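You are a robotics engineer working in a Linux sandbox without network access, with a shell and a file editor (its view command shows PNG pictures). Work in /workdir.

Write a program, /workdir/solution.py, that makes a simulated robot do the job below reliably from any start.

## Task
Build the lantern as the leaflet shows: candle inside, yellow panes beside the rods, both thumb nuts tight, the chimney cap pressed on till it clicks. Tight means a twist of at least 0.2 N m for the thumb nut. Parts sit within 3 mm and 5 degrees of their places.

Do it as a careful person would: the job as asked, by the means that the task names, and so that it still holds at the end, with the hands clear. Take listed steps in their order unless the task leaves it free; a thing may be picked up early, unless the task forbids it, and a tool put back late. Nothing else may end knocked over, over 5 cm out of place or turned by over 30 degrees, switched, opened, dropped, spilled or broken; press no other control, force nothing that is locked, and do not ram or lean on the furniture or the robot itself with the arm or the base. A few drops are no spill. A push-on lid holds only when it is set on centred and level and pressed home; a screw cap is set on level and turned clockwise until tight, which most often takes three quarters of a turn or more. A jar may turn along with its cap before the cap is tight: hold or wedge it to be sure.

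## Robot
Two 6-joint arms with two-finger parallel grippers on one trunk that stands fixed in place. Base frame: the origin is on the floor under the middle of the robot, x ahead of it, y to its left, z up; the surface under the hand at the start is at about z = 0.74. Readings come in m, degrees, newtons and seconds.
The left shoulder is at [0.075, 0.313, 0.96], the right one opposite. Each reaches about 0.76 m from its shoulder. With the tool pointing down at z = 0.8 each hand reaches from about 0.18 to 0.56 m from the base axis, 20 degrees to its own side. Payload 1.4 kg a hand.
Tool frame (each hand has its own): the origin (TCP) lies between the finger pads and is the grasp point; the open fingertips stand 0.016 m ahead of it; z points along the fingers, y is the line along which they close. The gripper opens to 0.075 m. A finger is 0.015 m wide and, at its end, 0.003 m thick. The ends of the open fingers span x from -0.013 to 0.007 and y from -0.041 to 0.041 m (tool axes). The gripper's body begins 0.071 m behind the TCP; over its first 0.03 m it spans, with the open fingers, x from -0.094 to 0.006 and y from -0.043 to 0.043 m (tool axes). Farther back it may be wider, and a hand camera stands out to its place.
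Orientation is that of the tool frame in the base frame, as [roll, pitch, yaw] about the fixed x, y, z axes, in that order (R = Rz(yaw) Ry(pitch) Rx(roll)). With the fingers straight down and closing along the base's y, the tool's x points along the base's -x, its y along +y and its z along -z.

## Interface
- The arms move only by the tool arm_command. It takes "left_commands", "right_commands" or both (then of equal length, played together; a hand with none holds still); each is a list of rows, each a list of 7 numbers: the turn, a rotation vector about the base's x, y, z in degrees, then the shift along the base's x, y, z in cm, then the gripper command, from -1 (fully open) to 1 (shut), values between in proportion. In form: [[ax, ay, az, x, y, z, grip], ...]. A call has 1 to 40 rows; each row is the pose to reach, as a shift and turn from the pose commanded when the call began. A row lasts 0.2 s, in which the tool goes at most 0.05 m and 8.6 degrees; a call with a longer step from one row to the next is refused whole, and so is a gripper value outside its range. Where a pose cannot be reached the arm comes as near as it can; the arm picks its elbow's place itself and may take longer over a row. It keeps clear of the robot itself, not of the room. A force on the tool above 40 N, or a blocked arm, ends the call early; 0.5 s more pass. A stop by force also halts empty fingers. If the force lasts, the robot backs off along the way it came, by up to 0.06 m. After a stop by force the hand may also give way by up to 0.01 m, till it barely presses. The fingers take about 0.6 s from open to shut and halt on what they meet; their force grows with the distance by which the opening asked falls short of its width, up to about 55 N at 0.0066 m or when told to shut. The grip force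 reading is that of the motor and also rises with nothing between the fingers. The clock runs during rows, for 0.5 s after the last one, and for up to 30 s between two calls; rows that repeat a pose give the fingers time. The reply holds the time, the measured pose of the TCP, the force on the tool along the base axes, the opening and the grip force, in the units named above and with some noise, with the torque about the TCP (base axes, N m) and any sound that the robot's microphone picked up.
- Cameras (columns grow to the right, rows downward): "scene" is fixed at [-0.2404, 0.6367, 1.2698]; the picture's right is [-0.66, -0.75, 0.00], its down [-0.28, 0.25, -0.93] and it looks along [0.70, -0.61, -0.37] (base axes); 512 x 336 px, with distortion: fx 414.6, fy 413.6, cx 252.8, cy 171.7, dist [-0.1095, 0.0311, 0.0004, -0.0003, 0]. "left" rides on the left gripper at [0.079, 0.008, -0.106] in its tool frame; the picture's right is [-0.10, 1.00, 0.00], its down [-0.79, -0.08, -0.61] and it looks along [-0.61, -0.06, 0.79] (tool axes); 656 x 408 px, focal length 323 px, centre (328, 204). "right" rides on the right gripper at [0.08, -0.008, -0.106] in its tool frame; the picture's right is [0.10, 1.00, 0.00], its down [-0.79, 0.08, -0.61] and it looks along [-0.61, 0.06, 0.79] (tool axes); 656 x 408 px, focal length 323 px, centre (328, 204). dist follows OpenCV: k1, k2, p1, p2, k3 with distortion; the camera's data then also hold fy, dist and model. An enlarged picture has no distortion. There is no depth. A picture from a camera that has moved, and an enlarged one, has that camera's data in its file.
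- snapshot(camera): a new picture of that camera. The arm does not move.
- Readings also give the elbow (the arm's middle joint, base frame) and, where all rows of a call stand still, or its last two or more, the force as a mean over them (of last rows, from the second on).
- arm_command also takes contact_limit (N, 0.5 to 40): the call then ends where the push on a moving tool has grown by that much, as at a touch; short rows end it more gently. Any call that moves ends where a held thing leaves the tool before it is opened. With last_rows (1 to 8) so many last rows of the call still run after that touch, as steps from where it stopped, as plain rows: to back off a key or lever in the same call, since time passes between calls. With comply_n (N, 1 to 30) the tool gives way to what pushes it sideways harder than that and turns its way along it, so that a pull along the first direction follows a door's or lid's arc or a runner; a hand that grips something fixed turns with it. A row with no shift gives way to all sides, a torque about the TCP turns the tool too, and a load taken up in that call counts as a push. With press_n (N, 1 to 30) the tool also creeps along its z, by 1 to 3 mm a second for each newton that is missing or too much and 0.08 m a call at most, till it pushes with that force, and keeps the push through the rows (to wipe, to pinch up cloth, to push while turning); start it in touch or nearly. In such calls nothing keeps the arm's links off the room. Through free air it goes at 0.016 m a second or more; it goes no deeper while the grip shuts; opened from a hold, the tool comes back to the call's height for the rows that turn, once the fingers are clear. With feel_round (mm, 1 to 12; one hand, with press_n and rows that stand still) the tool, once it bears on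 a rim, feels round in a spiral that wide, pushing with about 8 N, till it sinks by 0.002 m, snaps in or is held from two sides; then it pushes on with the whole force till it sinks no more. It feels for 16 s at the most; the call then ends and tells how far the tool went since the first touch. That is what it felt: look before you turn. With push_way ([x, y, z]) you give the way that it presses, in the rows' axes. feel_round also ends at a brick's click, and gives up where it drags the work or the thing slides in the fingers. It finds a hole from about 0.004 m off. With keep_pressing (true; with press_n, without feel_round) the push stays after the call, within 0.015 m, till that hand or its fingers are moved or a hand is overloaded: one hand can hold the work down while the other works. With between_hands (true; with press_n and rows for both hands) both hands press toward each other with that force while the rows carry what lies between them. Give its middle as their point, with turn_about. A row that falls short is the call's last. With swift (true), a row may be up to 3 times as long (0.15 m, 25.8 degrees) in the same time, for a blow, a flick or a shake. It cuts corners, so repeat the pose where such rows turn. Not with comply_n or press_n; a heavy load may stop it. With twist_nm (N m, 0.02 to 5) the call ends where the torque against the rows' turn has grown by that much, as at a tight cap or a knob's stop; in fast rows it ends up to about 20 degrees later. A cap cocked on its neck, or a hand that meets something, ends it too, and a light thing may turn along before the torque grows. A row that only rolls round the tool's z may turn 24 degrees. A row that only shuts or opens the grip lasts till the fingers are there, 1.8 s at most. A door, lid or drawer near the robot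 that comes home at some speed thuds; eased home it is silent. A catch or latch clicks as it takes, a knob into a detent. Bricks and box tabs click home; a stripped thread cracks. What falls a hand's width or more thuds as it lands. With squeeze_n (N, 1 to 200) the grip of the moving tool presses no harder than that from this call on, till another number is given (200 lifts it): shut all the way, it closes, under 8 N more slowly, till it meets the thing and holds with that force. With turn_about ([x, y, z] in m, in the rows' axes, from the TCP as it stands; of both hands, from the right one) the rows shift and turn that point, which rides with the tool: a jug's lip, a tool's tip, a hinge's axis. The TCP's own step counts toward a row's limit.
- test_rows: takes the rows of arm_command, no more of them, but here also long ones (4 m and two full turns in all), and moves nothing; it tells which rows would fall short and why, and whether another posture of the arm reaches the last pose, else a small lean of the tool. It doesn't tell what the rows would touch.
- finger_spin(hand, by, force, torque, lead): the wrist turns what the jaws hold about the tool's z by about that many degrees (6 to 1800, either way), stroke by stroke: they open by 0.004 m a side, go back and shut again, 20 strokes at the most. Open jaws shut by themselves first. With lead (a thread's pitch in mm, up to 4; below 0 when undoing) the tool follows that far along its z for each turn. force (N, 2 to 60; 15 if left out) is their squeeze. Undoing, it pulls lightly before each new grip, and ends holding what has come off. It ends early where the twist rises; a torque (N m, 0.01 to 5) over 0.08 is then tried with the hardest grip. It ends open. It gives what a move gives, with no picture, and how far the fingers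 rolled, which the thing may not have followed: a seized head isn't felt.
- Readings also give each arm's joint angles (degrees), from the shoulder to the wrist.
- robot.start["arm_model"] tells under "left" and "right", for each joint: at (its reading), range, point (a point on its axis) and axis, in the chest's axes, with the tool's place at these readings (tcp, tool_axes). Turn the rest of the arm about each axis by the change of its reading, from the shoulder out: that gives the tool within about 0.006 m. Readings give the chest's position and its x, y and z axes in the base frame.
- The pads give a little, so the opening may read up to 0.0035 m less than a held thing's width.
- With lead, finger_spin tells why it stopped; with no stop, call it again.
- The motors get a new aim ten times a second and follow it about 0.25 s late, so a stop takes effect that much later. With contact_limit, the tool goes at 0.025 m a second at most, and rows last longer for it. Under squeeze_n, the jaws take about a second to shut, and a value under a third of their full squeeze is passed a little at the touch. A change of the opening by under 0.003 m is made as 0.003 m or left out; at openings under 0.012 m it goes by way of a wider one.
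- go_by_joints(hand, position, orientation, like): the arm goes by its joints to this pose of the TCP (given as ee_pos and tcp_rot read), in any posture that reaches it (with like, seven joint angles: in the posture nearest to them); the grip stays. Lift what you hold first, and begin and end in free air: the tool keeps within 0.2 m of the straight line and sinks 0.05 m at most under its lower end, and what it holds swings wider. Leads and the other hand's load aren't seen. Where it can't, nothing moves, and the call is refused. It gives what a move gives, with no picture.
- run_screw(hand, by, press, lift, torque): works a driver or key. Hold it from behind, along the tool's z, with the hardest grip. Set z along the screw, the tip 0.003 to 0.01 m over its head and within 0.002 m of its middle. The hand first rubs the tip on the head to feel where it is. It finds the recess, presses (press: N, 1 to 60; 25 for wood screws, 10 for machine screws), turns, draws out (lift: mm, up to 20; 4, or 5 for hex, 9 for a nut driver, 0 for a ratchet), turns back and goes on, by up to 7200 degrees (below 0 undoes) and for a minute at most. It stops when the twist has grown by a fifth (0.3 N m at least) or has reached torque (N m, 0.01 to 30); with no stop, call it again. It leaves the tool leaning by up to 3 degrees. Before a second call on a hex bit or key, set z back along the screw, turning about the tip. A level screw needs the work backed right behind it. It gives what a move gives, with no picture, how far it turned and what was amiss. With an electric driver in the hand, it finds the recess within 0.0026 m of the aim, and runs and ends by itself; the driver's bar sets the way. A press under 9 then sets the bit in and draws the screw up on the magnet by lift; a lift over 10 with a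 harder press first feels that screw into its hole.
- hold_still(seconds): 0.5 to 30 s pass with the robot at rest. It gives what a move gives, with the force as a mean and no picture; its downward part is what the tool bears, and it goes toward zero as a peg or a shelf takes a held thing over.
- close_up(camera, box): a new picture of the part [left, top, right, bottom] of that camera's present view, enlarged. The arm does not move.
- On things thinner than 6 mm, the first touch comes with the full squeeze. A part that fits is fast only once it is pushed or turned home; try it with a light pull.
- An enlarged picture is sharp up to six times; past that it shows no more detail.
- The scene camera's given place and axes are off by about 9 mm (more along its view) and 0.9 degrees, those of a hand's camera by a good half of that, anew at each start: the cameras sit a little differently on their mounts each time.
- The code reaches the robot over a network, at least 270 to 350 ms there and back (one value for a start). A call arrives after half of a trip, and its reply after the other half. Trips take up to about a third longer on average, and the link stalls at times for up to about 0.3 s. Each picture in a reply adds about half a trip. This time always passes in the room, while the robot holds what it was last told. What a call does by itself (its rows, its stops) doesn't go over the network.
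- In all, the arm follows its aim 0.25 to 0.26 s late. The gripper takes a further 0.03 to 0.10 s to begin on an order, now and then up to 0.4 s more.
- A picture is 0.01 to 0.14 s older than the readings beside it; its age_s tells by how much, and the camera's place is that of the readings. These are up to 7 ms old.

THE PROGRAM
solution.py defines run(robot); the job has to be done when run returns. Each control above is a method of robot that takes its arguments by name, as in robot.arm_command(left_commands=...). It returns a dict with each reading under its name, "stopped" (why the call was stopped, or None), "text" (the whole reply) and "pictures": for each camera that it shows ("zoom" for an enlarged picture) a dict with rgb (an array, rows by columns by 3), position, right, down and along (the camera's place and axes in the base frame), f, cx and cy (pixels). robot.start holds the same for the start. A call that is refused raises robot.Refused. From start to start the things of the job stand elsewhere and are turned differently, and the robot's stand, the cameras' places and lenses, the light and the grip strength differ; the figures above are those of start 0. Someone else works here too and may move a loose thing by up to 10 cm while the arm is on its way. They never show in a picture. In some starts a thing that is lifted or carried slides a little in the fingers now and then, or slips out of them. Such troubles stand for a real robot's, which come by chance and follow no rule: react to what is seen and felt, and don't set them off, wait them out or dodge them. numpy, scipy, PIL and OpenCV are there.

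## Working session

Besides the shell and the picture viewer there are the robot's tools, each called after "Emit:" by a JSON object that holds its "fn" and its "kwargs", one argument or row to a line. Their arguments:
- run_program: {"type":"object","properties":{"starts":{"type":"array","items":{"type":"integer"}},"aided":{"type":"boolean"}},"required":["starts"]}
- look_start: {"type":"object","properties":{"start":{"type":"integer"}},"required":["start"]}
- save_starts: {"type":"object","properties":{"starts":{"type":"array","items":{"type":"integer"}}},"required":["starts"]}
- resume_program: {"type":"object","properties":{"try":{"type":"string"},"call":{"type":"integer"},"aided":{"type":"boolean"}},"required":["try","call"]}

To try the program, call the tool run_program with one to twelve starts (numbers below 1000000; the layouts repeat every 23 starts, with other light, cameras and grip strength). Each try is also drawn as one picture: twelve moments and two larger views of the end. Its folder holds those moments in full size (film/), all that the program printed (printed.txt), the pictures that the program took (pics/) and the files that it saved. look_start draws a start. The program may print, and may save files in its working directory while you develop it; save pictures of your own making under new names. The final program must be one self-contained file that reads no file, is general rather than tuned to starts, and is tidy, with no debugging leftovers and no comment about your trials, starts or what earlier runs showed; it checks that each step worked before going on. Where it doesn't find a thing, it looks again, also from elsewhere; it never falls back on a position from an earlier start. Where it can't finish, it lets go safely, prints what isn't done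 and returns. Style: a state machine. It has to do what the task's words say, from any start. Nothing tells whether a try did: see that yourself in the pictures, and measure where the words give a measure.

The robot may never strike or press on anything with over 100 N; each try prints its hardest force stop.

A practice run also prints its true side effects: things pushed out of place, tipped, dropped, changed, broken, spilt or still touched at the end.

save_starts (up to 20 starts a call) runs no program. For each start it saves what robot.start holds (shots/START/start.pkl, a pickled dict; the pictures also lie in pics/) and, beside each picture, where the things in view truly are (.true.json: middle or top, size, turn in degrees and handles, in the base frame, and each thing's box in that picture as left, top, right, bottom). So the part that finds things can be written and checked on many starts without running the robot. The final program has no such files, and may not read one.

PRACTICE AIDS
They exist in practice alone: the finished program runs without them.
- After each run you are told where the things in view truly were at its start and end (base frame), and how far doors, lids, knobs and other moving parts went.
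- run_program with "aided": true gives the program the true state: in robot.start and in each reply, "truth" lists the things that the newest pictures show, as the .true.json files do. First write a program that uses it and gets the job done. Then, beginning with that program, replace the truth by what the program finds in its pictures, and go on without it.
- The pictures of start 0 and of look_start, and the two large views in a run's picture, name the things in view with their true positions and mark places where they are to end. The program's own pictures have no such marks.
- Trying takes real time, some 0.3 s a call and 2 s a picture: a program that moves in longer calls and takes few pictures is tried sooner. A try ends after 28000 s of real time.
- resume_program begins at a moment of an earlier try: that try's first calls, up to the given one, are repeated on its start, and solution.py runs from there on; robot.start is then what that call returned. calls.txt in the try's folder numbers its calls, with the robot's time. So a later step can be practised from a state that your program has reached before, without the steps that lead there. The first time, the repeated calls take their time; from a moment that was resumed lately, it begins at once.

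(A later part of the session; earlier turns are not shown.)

```bash
cd /workdir; cat dev/base.py dev/lib0.py dev/cal1.py dev/cal2.py dev/mont.py dev/plot.py; cat tmp/layouts.txt | head -80
```

```text
import glob,pickle,json,sys,os
for _f in sorted(glob.glob('/workdir/src/*.py')): exec(compile(open(_f).read(),_f,'exec'))
sys.path.insert(0,'/workdir/dev')
from plot import plot,grid
np.set_printoptions(precision=4,suppress=True,linewidth=200)
def campose(p): return pose(p['position'],np.c_[p['right'],p['down'],p['along']] if 0 else Rotation.from_matrix(np.c_[p['right'],p['down'],p['along']]).as_matrix())
def loadpic(run,k):
    f=glob.glob(f'/workdir/runs/{run}*/pics/{k:03d}_*.png')[0]
    d=json.load(open(f[:-4]+'.json')); d['rgb']=cv2.imread(f)[:,:,::-1].copy(); return d
def draw(pic,items,sc=1,flip=True,txt=''):
    im=cv2.resize(pic.rgb[:,:,::-1],None,fx=sc,fy=sc,interpolation=cv2.INTER_CUBIC)
    cols=[(0,0,255),(255,0,255),(255,128,0),(255,255,255),(0,255,255)]
    for i,(shape,T,others) in enumerate(items):
        P,W=visible_edges(pic,shape,T,others,4)
        for u in pic.pixels(apply(T,P)): 
            v=(u+0.5)*sc-0.5; im[int(round(v[1])),int(round(v[0]))]=cols[i%5]
            if sc>=1.5 or 1: cv2.circle(im,(int(round(v[0]*16)),int(round(v[1]*16))),10,cols[i%5],-1,cv2.LINE_AA,4)
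    if flip: im=im[::-1,::-1].copy()
    cv2.putText(im,txt,(3,14),0,0.5,(0,255,255),1)
    return im
def bundle(make,params,views,fixed=(),reaches=(10,6,4,3,2)):
    """views: list of [pictures,T,others]; fits shape parameters and poses"""
    names=[k for k in params if k not in fixed]
    for reach in reaches:
        sh=make(**params); data=[]
        for vi,(pics,T,others) in enumerate(views):
            for pic in pics:
                eye=inverse(T)[:3,3]; sp=6*np.linalg.norm(sh.corners().mean(0)-eye)/pic.f
                P,W=sh.samples(eye,sp); seen=apply(T,P)
                keep=pic.shows(pic.pixels(seen))&~sh.hides(eye,P,-0.12e-3)
                for o,pl,m in others:
                    bk=inverse(pl); keep&=~o.hides(bk[:3,3],apply(bk,seen),m)
                if not keep.any(): continue
                px,n=edge_pixels(pic,T,P[keep],W[keep]); off,st=pic.edges_near(px,n,reach)
                off=np.take_along_axis(off,np.abs(off).argmin(1)[:,None],1)[:,0]
                Jp=edge_rates(pic,T,P[keep],n); Js=[]
                for k in names:
                    for e in (1e-7,-1e-7):
                        P2,_=make(**{**params,k:params[k]+e}).samples(eye,sp)
                        if len(P2)==len(P): break
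                    Js.append(((pic.pixels(apply(T,P2[keep]))-px)*n).sum(1)/e)
                J=np.zeros((len(off),6*len(views)+len(names))); J[:,6*vi:6*vi+6]=Jp; J[:,6*len(views):]=np.array(Js).T
                ok=np.abs(off)<1e3; data.append((J[ok],off[ok]))
        J=np.vstack([d[0] for d in data]); r=np.concatenate([d[1] for d in data]); x=np.zeros(J.shape[1])
        reg=np.diag(np.r_[np.tile([1e4]*3+[0.1]*3,len(views)),[1e6]*len(names)])
        for it in range(8):
            w=1/(1+((r-J@x)/max(0.6,reach*0.25))**2)**2; H=J.T@(J*w[:,None])+reg; x=np.linalg.solve(H,J.T@(w*r))
        for vi,v in enumerate(views): v[1]=nudged(v[1],x[6*vi:6*vi+6])
        for k,d in zip(names,x[6*len(views):]): params[k]+=d
    sd=np.sqrt(np.diag(np.linalg.inv(H)))[6*len(views):]
    print('median resid',np.median(np.abs(r-J@x)),' '.join(f'{k}={params[k]*1e3:.2f}({s*1e3:.2f})' for k,s in zip(names,sd)))
    return params
import numpy as np, time, pickle
from scipy.spatial.transform import Rotation as Rot
def Rx(a): c,s=np.cos(np.radians(a)),np.sin(np.radians(a)); return np.array([[1,0,0],[0,c,-s],[0,s,c]])
def Ry(a): c,s=np.cos(np.radians(a)),np.sin(np.radians(a)); return np.array([[c,0,s],[0,1,0],[-s,0,c]])
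def Rz(a): c,s=np.cos(np.radians(a)),np.sin(np.radians(a)); return np.array([[c,-s,0],[s,c,0],[0,0,1]])
R0=np.diag([-1.,1,-1])
def tool(yaw,tilt=0): return Rz(yaw)@Ry(-tilt)@R0
np.set_printoptions(precision=4,suppress=True,linewidth=200)
class B:
    def __init__(s,robot):
        s.r=robot; s.last=robot.start; s.grip={'left':-1,'right':-1}; s.log=[]; s.n=0
    def pose(s,h):
        return np.array(s.last[h+'_ee_pos']),Rot.from_euler('xyz',s.last[h+'_tcp_rot'],degrees=True).as_matrix()
    def rec(s,name,r):
        s.n+=1
        if 'left_ee_pos' in r: s.last=r
        s.log.append((name,{k:v for k,v in r.items()}))
        return r
    def rel(s,h,d=(0,0,0),rv=(0,0,0),grip=None,step=0.03,hold=0,**kw):
        d=np.array(d,float);rv=np.array(rv,float)
        if grip is not None: s.grip[h]=grip
        n=max(1,int(np.ceil(max(np.linalg.norm(d)/step,np.linalg.norm(rv)/8))))
        rows=[[*map(float,rv*k/n),*map(float,d*100*k/n),float(s.grip[h])] for k in range(1,n+1)]
        rows+=[rows[-1]]*hold
        t=time.time()
        r=s.r.arm_command(**{h+'_commands':rows},**kw)
        r['wall']=time.time()-t
        return s.rec('move',r)
    def to(s,h,p,R,**kw):
        p0,Ra=s.pose(h)
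        return s.rel(h,np.array(p)-p0,Rot.from_matrix(R@Ra.T).as_rotvec(degrees=True),**kw)
    def show(s,h,tag=''):
        l=s.last
        print(tag,'t',l['t'],l[h+'_ee_pos'],l[h+'_tcp_rot'],'F',l[h+'_force'],'M',l[h+'_moment'],'op',l[h+'_opening'],l[h+'_gripper_force'],l['stopped'],list(l.get('pictures',{})),round(l.get('wall',0),2))
    def snap(s,c): return s.rec('snap',s.r.snapshot(camera=c))
    def zoom(s,c,box): return s.rec('zoom',s.r.close_up(camera=c,box=[float(b) for b in box]))
    def truth(s,name,r=None):
        r=r or s.r.start
        T=r['truth']
        return [t for t in T if name in t['name']]
    def save(s,f='log.pkl'): pickle.dump(s.log,open(f,'wb'))
L1=0.264;L2=np.hypot(0.245,0.06);A2=np.degrees(np.arctan2(0.06,0.245))
def ik(hand,p,R):
    sg=1 if hand=='left' else -1
    W=np.array(p)-0.1663*R[:,2]-0.044*R[:,0]-np.array([0.06,0.3*sg,0.96])
    phi=np.degrees(np.arctan2(W[1],W[0]))
    M=Rz(-phi)@R@R0
    a=np.degrees(np.arcsin(-M[1,2])); P=np.degrees(np.arctan2(M[0,2],M[2,2])); b=np.degrees(np.arctan2(M[1,0],M[1,1]))
    r=np.hypot(W[0],W[1])-0.02+0.0739*np.sin(np.radians(P)); z=W[2]+0.0739*np.cos(np.radians(P))
    d=np.hypot(r,z)
    c=np.clip((d*d-L1*L1-L2*L2)/(2*L1*L2),-1,1); e=np.degrees(np.arccos(c))
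    q2=np.degrees(np.arctan2(r,z)-np.arctan2(L2*np.sin(np.radians(e)),L1+L2*c))
    q3=e+A2
    return np.array([phi,q2,q3,P+180-q2-q3,a,b])
def fk(hand,q):
    sg=1 if hand=='left' else -1
    A=Rz(q[0]); p=np.array([0.06,0.3*sg,0.96])+A@[0.02,0,0]
    A=A@Ry(q[1]); p=p+A@[0,0,L1]
    A=A@Ry(q[2]-90); p=p+A@[0.245,0,0.06]
    A=A@Ry(q[3]-90); p=p+A@[0,0,-0.0739]
    R=A@Rx(q[4])@Rz(q[5])@R0
    return p+R@[0.044,0,0.1663],R
def jac(hand,q):
    p,R=fk(hand,q);J=np.zeros((6,6))
    for i in range(6):
        d=np.zeros(6);d[i]=1e-3
        p2,R2=fk(hand,q+d)
        J[:3,i]=(p2-p)/np.radians(1e-3);J[3:,i]=Rot.from_matrix(R2@R.T).as_rotvec()/np.radians(1e-3)
    return J
def rpose(l,h): return np.array(l[h+'_ee_pos']),Rot.from_euler('xyz',l[h+'_tcp_rot'],degrees=True).as_matrix()
def qread(l,h):
    q=np.array(l[h+'_joint angles']);sg=1 if h=='left' else -1
    return np.array([-sg*q[0],q[1],q[3],q[4],sg*(q[5]-90),sg*q[6]])
class J(B):
    def __init__(s,robot):
        super().__init__(robot); s.cmd={h:s.pose(h) for h in ('left','right')}
    def path(s,h,qs,grip=None,**kw):
        if grip is not None: s.grip[h]=grip
        p0,Ra=s.cmd[h];rows=[]
        for q in qs:
            p,R=fk(h,q); rows.append([*map(float,Rot.from_matrix(R@Ra.T).as_rotvec(degrees=True)),*map(float,(p-p0)*100),float(s.grip[h])])
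        r=s.r.arm_command(**{h+'_commands':rows},**kw); s.cmd[h]=(p,R); r['qc']=np.array(qs);r['hand']=h
        return s.rec('path',r)
    def goq(s,h,q,rate=6,**kw):
        q0=ik(h,*s.cmd[h]); 
        n=max(1,int(np.ceil(np.abs(q-q0).max()/rate)))
        while True:
            qs=[q0+(q-q0)*k/n for k in range(0,n+1)]
            P=[fk(h,x) for x in qs]
            if all(np.linalg.norm(a[0]-b[0])<0.045 and Rot.from_matrix(a[1]@b[1].T).magnitude()<np.radians(8.3) for a,b in zip(P,P[1:])): break
            n+=1
        return s.path(h,qs[1:],**kw)
class K(J):
    def go(s,h,p,R,**kw): return s.goq(h,ik(h,np.array(p,float),R),**kw)
    def line(s,h,d,rv=(0,0,0),step=0.02,**kw):
        p,R=s.cmd[h]; d=np.array(d,float); rv=np.array(rv,float)
        n=max(1,int(np.ceil(max(np.linalg.norm(d)/step,np.linalg.norm(rv)/6))))
        r=s.path(h,[ik(h,p+d*k/n,Rot.from_rotvec(rv*k/n,degrees=True).as_matrix()@R) for k in range(1,n+1)],**kw)
        if r['stopped']: s.cmd[h]=s.pose(h)
        return r
    def shut(s,h,g,**kw): return s.line(h,[0,0,0],grip=g,**kw)
    def look(s,h,P,z=3):
        c=s.snap(h)['pictures'][h]; v=np.array(P)-c['position']; d=v@c['along']
        u,w=c['cx']+c['f']*(v@c['right'])/d,c['cy']+c['f']*(v@c['down'])/d
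        a,b=328/z,204/z; u=np.clip(u,a,656-a); w=np.clip(w,b,408-b)
        return s.zoom(h,[u-a,w-b,u+a,w+b])
def feasible(h,p,R,m=0):
    q=ik(h,np.array(p,float),R)
    return np.linalg.norm(fk(h,q)[0]-p)<1e-4 and q[2]>35 and abs(q[3])<84 and abs(q[4])<80 and abs(q[5])<112
from base import *
import lib0
def finger():
    S=Shape(); S.solid(np.array([(.005,0,.017),(-.009,0,.017),(.005,.004,.017),(-.009,.004,.017),(.007,0,-.075),(.007,.028,-.075),(.007,.028,-.05),(-.07,0,-.05),(-.07,.028,-.05),(-.094,0,-.075)])); return S
FING=finger()
def mount(h):
    sg=1 if h=='left' else -1
    r=unit([-.10*sg,1,0]);a=unit([-.61,-.06*sg,.79]);d=np.cross(a,r); 
    return pose([.0795,.008*sg,-.106],Rotation.from_matrix(np.c_[r,d,a]).as_matrix())
def fingers(M,op):
    B=inverse(M); return [(FING,B@pose([0,op/2,0]),.006),(FING,B@pose([0,-op/2,0],np.diag([1,-1,1])),.006)]
if __name__=='__main__':
  out={}
  for run in sys.argv[1:]:
    L=pickle.load(open(f'../runs/{run}/log.pkl','rb'))
    tb=[t for t in L[0][1]['truth'] if 'base' in t['name']][0]; Tb=flat_pose(*tb['centre'][:2],.74,tb['yaw'])
    rows=[];ims=[]
    for i,(n,r) in enumerate(L):
        if n=='zoom' and L[i-1][0]=='hold':
            h=L[i-2][1]['hand']; d=r['pictures']['zoom']; pic=Picture(d); C=campose(d); rd=L[i-1][1]
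            Tt=pose(*lib0.rpose(rd,h)); M=inverse(Tt)@C
            oth=fingers(M,0.075); best=None
            prev=[x for x in rows if x['h']==h and x['share']>.6]
            cands=[inverse(C@x['D'])@Tb for x in prev[-1:]]
            T0=inverse(C)@Tb
            cands+=[nudged(T0,np.array([dx,dy,0,0,0,0])) for dx in (0,-.015,.015) for dy in (0,-.015,.015)]
            for T in cands:
                f=fit_edges([pic],BASE,T,[.03]*3+[6]*3,oth,reaches=(24,16,10,5,3))
                if best is None or f.share>best.share: best=f
                if best.share>.7: break
            rows.append(dict(h=h,M=M,Tt=Tt,T=best.pose,info=best.info,share=best.share,count=best.count,D=inverse(C)@Tb@inverse(best.pose),qc=L[i-2][1]['qc'],Tb=Tb,i=i,q=lib0.ik(h,*lib0.rpose(rd,h))))
    print(run,np.round([x['share'] for x in rows],2))
    for h in ('left','right'):
        print(h,np.mean([x['M'] for x in rows if x['h']==h],0))
    pickle.dump(rows,open(f'../tmp/cal_{run}.pkl','wb'))
from base import *
import lib0
def feats(h,q):
    p,R=lib0.fk(h,q); J=lib0.jac(h,q)
    com=R@[-0.04,0,-0.12]
    w=np.r_[0,0,-1,np.cross(com,[0,0,-1])]
    return J.T@w
def fkT(h,q): return pose(*lib0.fk(h,q))
def solve(rows,use,verbose=True):
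    h=rows[0]['h']
    for r in rows:
        r['g']=feats(h,r['q']); qc=r['qc']; r['s']=np.sign(qc[-1]-qc[-2]) if len(qc)>1 else np.zeros(6)
    def model(x,r):
        dq=x[:6].copy()
        if 'grav' in use: dq+=x[6:12]*r['g']
        if 'back' in use: dq+=x[12:18]*r['s']
        if 'gain' in use: dq+=x[27:33]*np.radians(r['q']-[0,30,80,60,0,0])
        if 'cos' in use: dq+=x[33:39]*np.radians(r['q']-[0,30,80,60,0,0])**2
        C=fkT(h,r['q']+dq)@nudged(r['M'],x[18:24]*[1e-3,1e-3,1e-3,1,1,1])
        if 'root' in use:
            o=pose([0.06,0.3 if h=='left' else -.3,.92]); C=nudged(o,x[39:45]*[1e-3,1e-3,1e-3,1,1,1])@inverse(o)@C
        return inverse(C)@nudged(r['Tb'],np.array([x[24]*1e-3,x[25]*1e-3,0,0,0,x[26]]))
    sd=np.r_[[3]*6,[30]*6,[1]*6,[5]*3,[.6]*3,.4,.4,.3,[3]*6,[3]*6,[5]*3,[1]*3]
    def res(x,full=False):
        E=np.array([step_between(model(x,r),r['T'])*[1e3,1e3,1e3,1,1,1] for r in rows])
        return E if full else np.r_[(E/[.5,.5,.5,.12,.12,.12]).ravel(),x/sd]
    o=least_squares(res,np.zeros(45),loss='soft_l1'); E=res(o.x,True); x=o.x
    print(h,use,'rms',E.std(0).round(2))
    if verbose:
        print('   off',x[:6].round(2),'mount',x[18:24].round(2))
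        for k,a in (('grav',6),('back',12),('gain',27),('cos',33),('root',39)):
            if k in use: print('   ',k,x[a:a+6].round(2))
    return o
if __name__=='__main__':
  for run in ('009_start1','009_start2','009_start12'):
    R=pickle.load(open(f'../tmp/cal_{run}.pkl','rb'))
    for h in ('left','right'):
        rows=[r for r in R if r['h']==h and r['share']>.69]
        print(run,len(rows))
        for use in ((),('grav',),('grav','back'),('grav','gain'),('grav','root')): solve(rows,use,False)
        solve(rows,('grav','back','gain','root'))
import sys,cv2,glob,numpy as np
sys.path.insert(0,'/workdir/dev')
from plot import grid
d=sys.argv[1]; n=int(sys.argv[2]); sc=float(sys.argv[3]); ims=[]
for k in sys.argv[4:]:
    f=glob.glob(f'/workdir/runs/{d}*/pics/{int(k):03d}_*.png')[0] if k.isdigit() else glob.glob(f'/workdir/runs/{d}*/{k}')[0]
    im=cv2.imread(f)
    if 'scene' not in f and k.isdigit(): im=im[::-1,::-1].copy()
    im=cv2.resize(im,None,fx=sc,fy=sc,interpolation=cv2.INTER_CUBIC if sc>1 else cv2.INTER_AREA)
    cv2.putText(im,k,(3,14),0,0.5,(0,255,255),1); ims.append(im)
cv2.imwrite('/workdir/tmp/a.png',grid(ims,n))
import cv2,numpy as np
def plot(series,w=500,h=260,title=''):
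    im=np.full((h,w,3),255,np.uint8)
    xs=np.concatenate([np.asarray(s[0],float) for s in series]);ys=np.concatenate([np.asarray(s[1],float) for s in series])
    x0,x1,y0,y1=xs.min(),xs.max()+1e-9,ys.min(),ys.max()+1e-9
    cols=[(200,0,0),(0,0,200),(0,150,0),(0,0,0),(200,0,200),(0,160,200)]
    X=lambda x:int(45+(x-x0)/(x1-x0)*(w-55)); Y=lambda y:int(h-20-(y-y0)/(y1-y0)*(h-40))
    if y0<0<y1: cv2.line(im,(45,Y(0)),(w-10,Y(0)),(200,200,200),1)
    for k,s in enumerate(series):
        P=[(X(x),Y(y)) for x,y in zip(s[0],s[1])]
        for p in P: cv2.circle(im,p,2,cols[k%6],-1)
        if len(s)>2: cv2.polylines(im,[np.array(P)],False,cols[k%6],1)
    for t,p in ((f'{y1:.2f}',(0,22)),(f'{y0:.2f}',(0,h-20)),(f'{x0:.2f}',(40,h-4)),(f'{x1:.2f}',(w-55,h-4)),(title,(w//2-40,12))): cv2.putText(im,t,p,0,0.4,(0,0,0),1)
    return im
def grid(ims,n):
    H=max(i.shape[0] for i in ims);W=max(i.shape[1] for i in ims)
    ims=[cv2.copyMakeBorder(i,0,H-i.shape[0],0,W-i.shape[1],cv2.BORDER_CONSTANT) for i in ims]
    while len(ims)%n: ims.append(ims[0]*0)
    return np.vstack([np.hstack(ims[i:i+n]) for i in range(0,len(ims),n)])
--- 0 [0.2365, 0.4901, 0.9651] [0.3169, -0.1086, 0.9654] [0.0001, 0.0, 0.9598] [-0.2404  0.6367  1.2698]
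   chimney cap [0.479, -0.353, 0.757] [0.034, 0.034, 0.024] 7.0 22
   lantern base [0.486, 0.076, 0.813] [0.188, 0.134, 0.146] -106.0 0
   lantern roof [0.603, -0.239, 0.781] [0.188, 0.134, 0.062] -95.0 0
   pillar candle [0.371, -0.104, 0.77] [0.038, 0.038, 0.06] -67.0 0
   square parts board [0.568, -0.236, 0.745] [0.22, 0.22, 0.01] -95.0 0
   teal t-shirt [0.503, 0.589, 0.772] None None None
   thumb nut [0.39, -0.193, 0.747] [0.026, 0.026, 0.015] 150.0 0
   thumb nut [0.491, -0.257, 0.757] [0.026, 0.026, 0.015] 85.0 0
   gro [0.453, 0.258] -90.0 gro [0.499, 0.258] -90.0 gro [0.545, 0.258] -90.0 gro [0.591, 0.258] -90.0 red [0.543, 0.364] -90.0 red [0.589, 0.364] -90.0 yel [0.454, 0.364] -90.0 yel [0.5, 0.364] -90.0
--- 1 [0.238, 0.4917, 0.9645] [0.3208, -0.0901, 0.9648] [-0.0001, -0.0001, 0.9599] [ 0.2016 -0.8988  1.1265]
   chimney cap [0.446, -0.32, 0.758] [0.034, 0.034, 0.024] 8.0 25
   lantern base [0.475, 0.079, 0.813] [0.188, 0.134, 0.146] -76.0 0
   lantern roof [0.632, -0.312, 0.781] [0.188, 0.134, 0.062] -157.0 0
   pillar candle [0.4, -0.108, 0.77] [0.038, 0.038, 0.06] -123.0 0
   square parts board [0.565, -0.227, 0.745] [0.22, 0.22, 0.01] -88.0 0
   teal t-shirt [0.503, 0.589, 0.772] None None None
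   thumb nut [0.491, -0.256, 0.757] [0.026, 0.026, 0.015] 92.0 0
   thumb nut [0.503, -0.176, 0.757] [0.026, 0.026, 0.015] 30.0 0
   gro [0.441, 0.264] -98.0 gro [0.486, 0.258] -98.0 gro [0.532, 0.251] -98.0 gro [0.577, 0.245] -98.0 red [0.545, 0.356] -98.0 red [0.591, 0.35] -98.0 yel [0.457, 0.369] -98.0 yel [0.503, 0.363] -98.0
--- 2 [0.2599, 0.4632, 0.9908] [0.3051, -0.138, 1.0121] [-0.0001, 0.0, 0.9601] [ 0.1141 -0.8396  1.1901]
   chimney cap [0.494, -0.414, 0.752] [0.034, 0.034, 0.024] 11.0 0
   lantern base [0.494, 0.018, 0.813] [0.188, 0.134, 0.146] -111.0 0
   lantern roof [0.646, -0.326, 0.781] [0.188, 0.134, 0.062] 176.0 0
   pillar candle [0.415, -0.225, 0.77] [0.038, 0.038, 0.06] 141.0 0
   square parts board [0.56, -0.26, 0.745] [0.22, 0.22, 0.01] -90.0 0
   teal t-shirt [0.503, 0.539, 0.772] None None None
   thumb nut [0.485, -0.287, 0.757] [0.026, 0.026, 0.015] 90.0 0
   thumb nut [0.501, -0.243, 0.757] [0.026, 0.026, 0.015] 38.0 0
   gro [0.466, 0.182] -81.0 gro [0.512, 0.189] -81.0 gro [0.557, 0.197] -81.0 gro [0.603, 0.204] -81.0 red [0.539, 0.301] -81.0 red [0.584, 0.308] -81.0 yel [0.451, 0.287] -81.0 yel [0.497, 0.294] -81.0
--- 3 [0.2479, 0.4861, 0.9999] [0.3091, -0.1192, 0.9655] [-0.0, -0.0001, 0.96] [0.2474 0.9036 1.2772]
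   chimney cap [0.489, -0.341, 0.752] [0.034, 0.034, 0.024] -132.0 0
   lantern base [0.466, 0.041, 0.813] [0.188, 0.134, 0.146] -108.0 0
   lantern roof [0.644, -0.244, 0.781] [0.188, 0.134, 0.062] 98.0 0
   pillar candle [0.524, -0.171, 0.78] [0.038, 0.038, 0.06] 169.0 0
   square parts board [0.55, -0.202, 0.745] [0.22, 0.22, 0.01] -88.0 0
   teal t-shirt [0.503, 0.589, 0.772] None None None
   thumb nut [0.419, -0.193, 0.747] [0.026, 0.026, 0.015] 139.0 0
   thumb nut [0.476, -0.232, 0.757] [0.026, 0.026, 0.015] 92.0 0
   gro [0.482, 0.251] -91.0 gro [0.528, 0.251] -91.0 gro [0.574, 0.25] -91.0 gro [0.62, 0.25] -91.0 red [0.573, 0.356] -91.0 red [0.619, 0.356] -91.0 yel [0.484, 0.357] -91.0 yel [0.53, 0.356] -91.0
--- 4 [0.2227, 0.5067, 0.9652] [0.292, -0.4158, 0.963] [0.0001, 0.0, 0.9599] [0.1284 0.1947 1.8139]
   chimney cap [0.471, -0.319, 0.752] [0.034, 0.034, 0.024] 44.0 0
   lantern base [0.464, 0.115, 0.813] [0.188, 0.134, 0.146] -102.0 0
   lantern roof [0.626, -0.247, 0.781] [0.188, 0.134, 0.062] -57.0 0
   pillar candle [0.401, -0.082, 0.77] [0.038, 0.038, 0.06] 16.0 0
   striped cloth [0.477, -0.465, 0.761] None None None
   teal t-shirt [0.503, 0.639, 0.772] None None None
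   thumb nut [0.459, -0.099, 0.757] [0.026, 0.026, 0.015] -152.0 0
   thumb nut [0.485, -0.187, 0.757] [0.026, 0.026, 0.015] 90.0 0
   gro [0.461, 0.29] -93.0 gro [0.507, 0.288] -93.0 gro [0.553, 0.286] -93.0 gro [0.598, 0.283] -93.0 red [0.556, 0.392] -93.0 red [0.602, 0.389] -93.0 yel [0.467, 0.396] -93.0 yel [0.513, 0.394] -93.0
--- 5 [0.1972, 0.5238, 1.028] [0.3029, -0.3858, 0.9637] [-0.0, -0.0, 0.96] [-0.0307  0.8918  1.1003]
   chimney cap [0.466, -0.255, 0.752] [0.034, 0.034, 0.024] 95.0 0
   lantern base [0.505, 0.171, 0.813] [0.188, 0.134, 0.146] -76.0 0
   lantern roof [0.595, -0.11, 0.781] [0.188, 0.134, 0.062] -90.0 0
   pillar candle [0.397, 0.013, 0.77] [0.038, 0.038, 0.06] 74.0 0
   striped cloth [0.477, -0.415, 0.761] None None None
   teal t-shirt [0.503, 0.689, 0.772] None None None
   thumb nut [0.383, -0.076, 0.747] [0.026, 0.026, 0.015] -153.0 0
   thumb nut [0.485, -0.137, 0.757] [0.026, 0.026, 0.015] 90.0 0
   gro [0.43, 0.381] -108.0 gro [0.473, 0.366] -108.0 gro [0.517, 0.352] -108.0 gro [0.561, 0.337] -108.0 red [0.549, 0.453] -108.0 red [0.593, 0.439] -108.0 yel [0.465, 0.481] -108.0 yel [0.508, 0.467] -108.0
--- 6 [0.2621, 0.4654, 0.9646] [0.3042, -0.1356, 0.9867] [0.0001, -0.0001, 0.9602] [ 0.3039 -0.9216  1.164 ]
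   chimney cap [0.464, -0.413, 0.752] [0.034, 0.034, 0.024] -77.0 0
   lantern base [0.489, -0.001, 0.813] [0.188, 0.134, 0.146] -61.0 0
   lantern roof [0.653, -0.309, 0.781] [0.188, 0.134, 0.062] 152.0 0
   pillar candle [0.394, -0.208, 0.77] [0.038, 0.038, 0.06] 93.0 0
   square parts board [0.56, -0.26, 0.745] [0.22, 0.22, 0.01] -90.0 0
   teal t-shirt [0.503, 0.539, 0.772] None None None
   thumb nut [0.388, -0.264, 0.747] [0.026, 0.026, 0.015] 54.0 0
   thumb nut [0.485, -0.287, 0.757] [0.026, 0.026, 0.015] 90.0 0
   gro [0.47, 0.199] -88.0 gro [0.516, 0.201] -88.0 gro [0.562, 0.202] -88.0 gro [0.608, 0.204] -88.0 red [0.556, 0.308] -88.0 red [0.602, 0.31] -88.0 yel [0.468, 0.305] -88.0 yel [0.514, 0.307] -88.0
--- 7 [0.2419, 0.4881, 0.9644] [0.313, -0.1176, 0.9653] [0.0001, -0.0001, 0.9601] [-0.2264 -0.9672  1.1255]
   chimney cap [0.457, -0.327, 0.759] [0.034, 0.034, 0.024] -173.0 34
   lantern base [0.485, 0.052, 0.813] [0.188, 0.134, 0.146] -76.0 0
   lantern roof [0.638, -0.214, 0.781] [0.188, 0.134, 0.062] 4.0 0
   pillar candle [0.584, -0.063, 0.759] [0.038, 0.038, 0.06] 3.0 90
   square parts board [0.555, -0.212, 0.745] [0.22, 0.22, 0.01] -91.0 0
   teal t-shirt [0.503, 0.589, 0.772] None None None
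   thumb nut [0.411, -0.189, 0.747] [0.026, 0.026, 0.015] 102.0 0
   thumb nut [0.48, -0.237, 0.757] [0.026, 0.026, 0.015] 89.0 0
   gro [0.479, 0.238] -86.0 gro [0.525, 0.241] -86.0 gro [0.571, 0.244] -86.0 gro [0.617, 0.247] -86.0 red [0.562, 0.35] -86.0 red [0.608, 0.353] -86.0 yel [0.474, 0.344] -86.0 yel [0.519, 0.347] -86.0
```

View /workdir/start0/pics/000_scene.png

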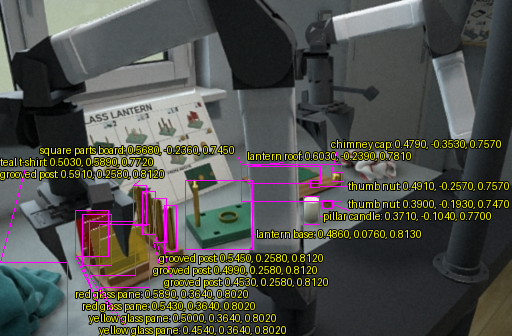

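```bash
cd /workdir; ls runs/007_start1/pics runs/008_start1/pics; cat runs/007_start1/calls.txt | head -80; cat runs/008_start1/calls.txt | head -100; cat solution.py | tail -40
```

```text
runs/007_start1/pics:
000_left.json
000_left.png
000_right.json
000_right.png
000_scene.json
000_scene.png
003_right.json
003_right.png
004_zoom.json
004_zoom.png
005_right.json
005_right.png
006_zoom.json
006_zoom.png
009_right.json
009_right.png
010_zoom.json
010_zoom.png
011_right.json
011_right.png
012_zoom.json
012_zoom.png
015_right.json
015_right.png
016_zoom.json
016_zoom.png
017_right.json
017_right.png
018_zoom.json
018_zoom.png
020_right.json
020_right.png
021_zoom.json
021_zoom.png
023_right.json
023_right.png
024_zoom.json
024_zoom.png
029_right.json
029_right.png
034_right.json
034_right.png
043_scene.json
043_scene.png
050_right.json
050_right.png
056_left.json
056_left.png
058_zoom.json
058_zoom.png
059_left.json
059_left.png
060_zoom.json
060_zoom.png
062_left.json
062_left.png
063_zoom.json
063_zoom.png
064_left.json
064_left.png
065_zoom.json
065_zoom.png
068_left.json
068_left.png
069_zoom.json
069_zoom.png
070_left.json
070_left.png
071_zoom.json
071_zoom.png
073_left.json
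073_left.png
075_zoom.json
075_zoom.png
076_left.json
076_left.png
077_zoom.json
077_zoom.png
082_left.json
082_left.png
084_left.json
084_left.png
090_left.json
090_left.png
091_scene.json
091_scene.png

runs/008_start1/pics:
000_left.json
000_left.png
000_right.json
000_right.png
000_scene.json
000_scene.png
004_left.json
004_left.png
005_zoom.json
005_zoom.png
009_left.json
009_left.png
010_zoom.json
010_zoom.png
013_left.json
013_left.png
014_zoom.json
014_zoom.png
018_left.json
018_left.png
019_zoom.json
019_zoom.png
023_left.json
023_left.png
024_zoom.json
024_zoom.png
027_left.json
027_left.png
028_zoom.json
028_zoom.png
043_right.json
043_right.png
047_right.json
047_right.png
054_scene.json
054_scene.png
060_right.json
060_right.png
067_left.json
067_left.png
070_left.json
070_left.png
073_left.json
073_left.png
074_zoom.json
074_zoom.png
075_left.json
075_left.png
077_zoom.json
077_zoom.png
081_right.json
081_right.png
082_zoom.json
082_zoom.png
083_right.json
083_right.png
084_zoom.json
084_zoom.png
087_right.json
087_right.png
088_zoom.json
088_zoom.png
097_left.json
097_left.png
100_left.json
100_left.png
104_left.json
104_left.png
105_zoom.json
105_zoom.png
109_right.json
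109_right.png
110_zoom.json
110_zoom.png
111_right.json
111_right.png
112_zoom.json
112_zoom.png
114_right.json
114_right.png
115_zoom.json
115_zoom.png
123_right.json
123_right.png
124_zoom.json
124_zoom.png
126_right.json
126_right.png
127_zoom.json
127_zoom.png
131_right.json
131_right.png
133_right.json
133_right.png
137_right.json
137_right.png
139_left.json
139_left.png
140_zoom.json
140_zoom.png
1 1.4 s arm_command
2 3.4 s arm_command
3 3.7 s snapshot
4 4.2 s close_up
5 4.7 s snapshot
6 5.2 s close_up
7 7.0 s arm_command
8 7.3 s snapshot
9 7.8 s close_up
10 8.3 s snapshot
11 9.1 s close_up
12 12.1 s arm_command
13 12.4 s snapshot
14 12.9 s close_up
15 13.4 s snapshot
16 13.8 s close_up
17 16.4 s arm_command
18 16.8 s snapshot
19 17.3 s close_up
20 17.8 s snapshot
21 18.2 s close_up
22 20.9 s arm_command
23 22.9 s arm_command
24 25.3 s arm_command
25 25.6 s snapshot
26 27.2 s arm_command
27 28.4 s arm_command
28 32.2 s arm_command
29 32.6 s snapshot
30 34.6 s hold_still
31 35.6 s arm_command
32 36.6 s arm_command
33 37.6 s arm_command
34 38.7 s arm_command
35 40.5 s hold_still
36 40.8 s snapshot
37 42.0 s arm_command
38 43.6 s arm_command
39 45.3 s arm_command
40 46.9 s arm_command
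41 48.5 s arm_command
42 48.8 s snapshot
43 50.4 s arm_command
44 52.9 s arm_command
45 55.7 s arm_command
46 57.7 s arm_command
47 58.1 s snapshot
48 58.5 s close_up
49 59.0 s snapshot
50 59.5 s close_up
51 61.1 s arm_command
52 61.4 s snapshot
53 61.9 s close_up
54 62.4 s snapshot
55 62.9 s close_up
56 65.1 s arm_command
57 65.4 s snapshot
58 65.9 s close_up
59 66.4 s snapshot
60 66.9 s close_up
61 70.1 s arm_command
62 70.4 s snapshot
63 70.9 s close_up
64 71.4 s snapshot
65 71.8 s close_up
66 74.3 s arm_command
67 76.3 s arm_command
68 77.7 s arm_command
69 78.0 s snapshot
70 79.4 s arm_command
71 79.8 s snapshot
72 81.2 s arm_command
73 82.4 s arm_command
74 83.6 s arm_command
75 84.8 s arm_command
76 85.1 s snapshot
77 85.6 s snapshot
78 87.0 s arm_command
79 88.2 s arm_command
80 90.3 s arm_command
1 1.3 s arm_command
2 2.4 s arm_command
3 3.4 s arm_command
4 3.7 s snapshot
5 4.2 s close_up
6 5.6 s arm_command
7 6.6 s arm_command
8 6.9 s snapshot
9 7.4 s close_up
10 8.8 s arm_command
11 9.8 s arm_command
12 10.1 s snapshot
13 10.6 s close_up
14 12.0 s arm_command
15 13.0 s arm_command
16 13.4 s snapshot
17 13.8 s close_up
18 15.2 s arm_command
19 16.3 s arm_command
20 16.6 s snapshot
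21 17.1 s close_up
22 18.3 s arm_command
23 19.3 s arm_command
24 19.6 s snapshot
25 20.1 s close_up
26 21.7 s arm_command
27 23.8 s arm_command
28 26.2 s arm_command
29 27.2 s arm_command
30 28.3 s arm_command
31 29.3 s arm_command
32 30.3 s arm_command
33 31.4 s arm_command
34 32.4 s arm_command
35 33.4 s arm_command
36 34.4 s arm_command
37 34.8 s snapshot
38 36.0 s arm_command
39 38.4 s arm_command
40 38.7 s snapshot
41 39.9 s arm_command
42 40.9 s arm_command
43 42.0 s arm_command
44 43.0 s arm_command
45 44.8 s hold_still
46 45.1 s snapshot
47 46.3 s arm_command
48 48.0 s arm_command
49 49.6 s arm_command
50 51.2 s arm_command
51 51.5 s snapshot
52 52.9 s arm_command
53 55.4 s arm_command
54 58.6 s arm_command
55 60.6 s arm_command
56 62.2 s arm_command
57 62.6 s snapshot
58 64.0 s arm_command
59 64.3 s snapshot
60 65.9 s arm_command
61 67.7 s arm_command
62 68.0 s snapshot
63 68.5 s close_up
64 69.0 s snapshot
65 69.5 s close_up
66 71.9 s arm_command
67 74.9 s arm_command
68 75.3 s snapshot
69 75.8 s close_up
70 76.2 s snapshot
71 76.7 s close_up
72 80.3 s arm_command
73 80.7 s snapshot
74 81.1 s close_up
75 86.1 s arm_command
76 88.6 s arm_command
77 89.8 s arm_command
78 91.6 s arm_command
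79 94.9 s arm_command
80 96.5 s arm_command
81 96.8 s snapshot
82 99.2 s arm_command
83 99.5 s snapshot
84 101.1 s arm_command
85 103.0 s arm_command
86 103.3 s snapshot
87 103.8 s close_up
88 106.9 s arm_command
89 109.9 s arm_command
90 110.2 s snapshot
91 110.7 s close_up
92 111.2 s snapshot
93 111.7 s close_up
94 114.5 s arm_command
95 114.8 s snapshot
96 115.3 s close_up
97 119.5 s arm_command
98 121.7 s arm_command
99 123.2 s arm_command
100 125.0 s arm_command
        n=max(1,int(np.ceil(max(np.linalg.norm(d)/step,np.linalg.norm(rv)/6))))
        r=s.path(h,[ik(h,p+d*k/n,Rot.from_rotvec(rv*k/n,degrees=True).as_matrix()@R) for k in range(1,n+1)],**kw)
        if r['stopped']: s.cmd[h]=s.pose(h)
        return r
    def shut(s,h,g,**kw): return s.line(h,[0,0,0],grip=g,**kw)
    def look(s,h,P,z=3):
        c=s.snap(h)['pictures'][h]; v=np.array(P)-c['position']; d=v@c['along']
        u,w=c['cx']+c['f']*(v@c['right'])/d,c['cy']+c['f']*(v@c['down'])/d
        a,b=328/z,204/z; u=np.clip(u,a,656-a); w=np.clip(w,b,408-b)
        return s.zoom(h,[u-a,w-b,u+a,w+b])
def feasible(h,p,R,m=0):
    q=ik(h,np.array(p,float),R)
    return np.linalg.norm(fk(h,q)[0]-p)<1e-4 and q[2]>35 and abs(q[3])<84 and abs(q[4])<80 and abs(q[5])<112
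def run(robot):
    b=K(robot)
    c=np.array(b.truth('base')[0]['centre']); c[2]=0.77
    rng=np.random.default_rng(int(c[0]*1e3))
    home={'left':([0.25,0.45,0.97],tool(30,15)),'right':([0.25,-0.45,0.97],tool(-30,15))}
    for h in home: b.go(h,*home[h])
    for h in ('left','right'):
        sg=1 if h=='left' else -1
        b.go(h,[0.3,sg*0.15,0.97],tool(-30*sg,20))
        n=0
        while n<26:
            p=np.array([rng.uniform(.22,.52),c[1]+rng.uniform(-.25,.25),rng.uniform(.92,1.0)])
            R=Rz(rng.uniform(-120,120))@Ry(-rng.uniform(-15,45))@Rx(rng.uniform(-20,20))@R0
            if not feasible(h,p,R) or p[1]*sg<-0.08: continue
            cam=p+R@[.079,0,-.106]; v=R.T@(c-cam); al=v@[-.61,0,.79]; u,w=v[1]/al,v@[-.79,0,-.61]/al
            if al<0 or abs(u)>.35 or not -.35<w<-.05 or cam[2]<.98: continue
            n+=1
            b.go(h,p,R,rate=10); b.rec('hold',robot.hold_still(seconds=0.5)); b.zoom(h,[109,0,547,272])
        b.go(h,[0.3,sg*0.15,0.97],tool(-30*sg,20))
        b.go(h,*home[h])
        for g in (-0.5,0,0.5,1,-1):
            b.shut(h,g); b.shut(h,g); b.snap(h); b.zoom(h,[200,120,456,280])
    b.go('left',[0.3,0.1,0.9],tool(0,0)); b.shut('left',1)
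    b.go('right',[0.33,-0.1,0.94],tool(90,50)); b.snap('right'); b.look('right',[0.3,0.1,0.92],3)
    b.go('right',[0.33,-0.1,0.94],tool(70,50)); b.look('right',[0.3,0.1,0.98],1.5)
    b.save()
    print(' '*2500)
```

```bash
cd /workdir; python dev/mont.py 007 3 0.8 3 4 6 10 12 16 18 21 24 58 60 63
```

```text
(no output)
```

View /workdir/tmp/a.png

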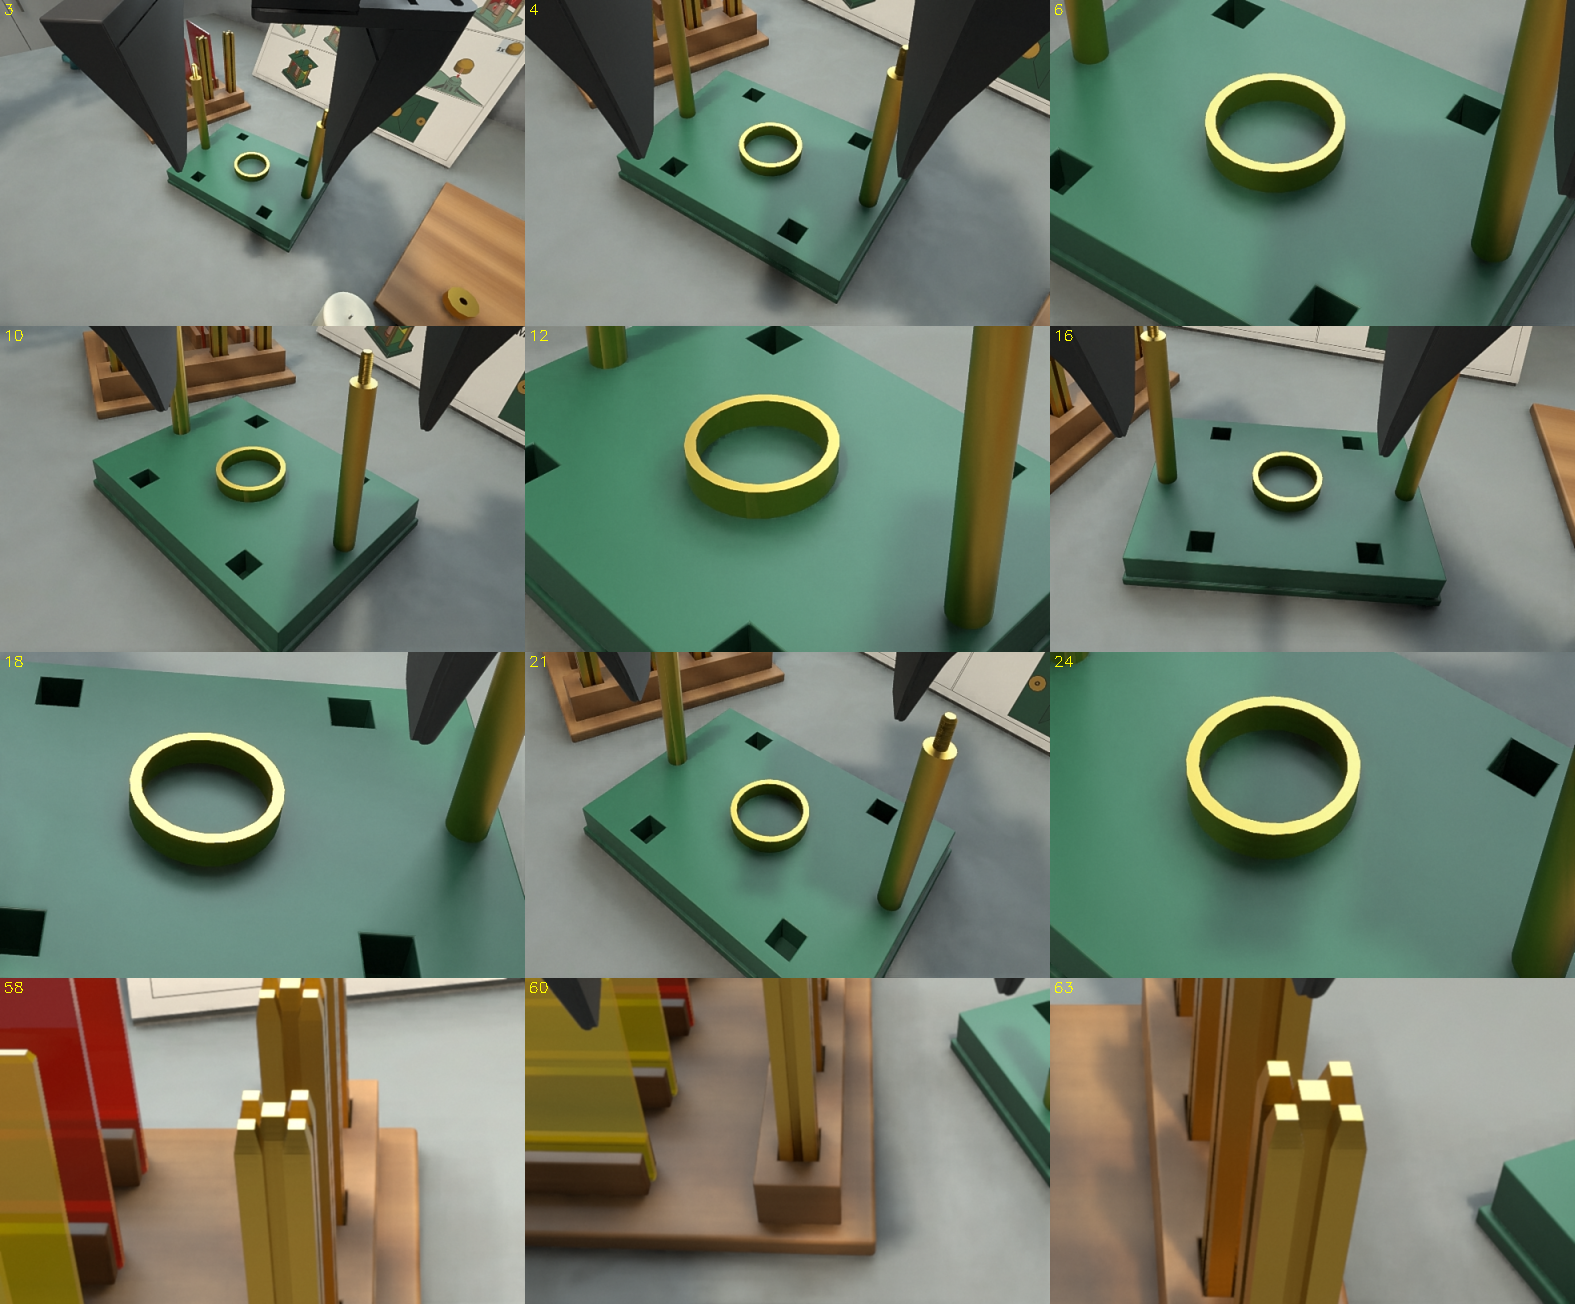

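```bash
cd /workdir; python dev/mont.py 008 3 0.8 74 77 82 84 88 105 110 112 115 124 127 140; cp tmp/a.png tmp/b.png; python dev/mont.py 007 3 0.8 65 69 71 75 77 56 68 73 76
```

```text
(no output)
```

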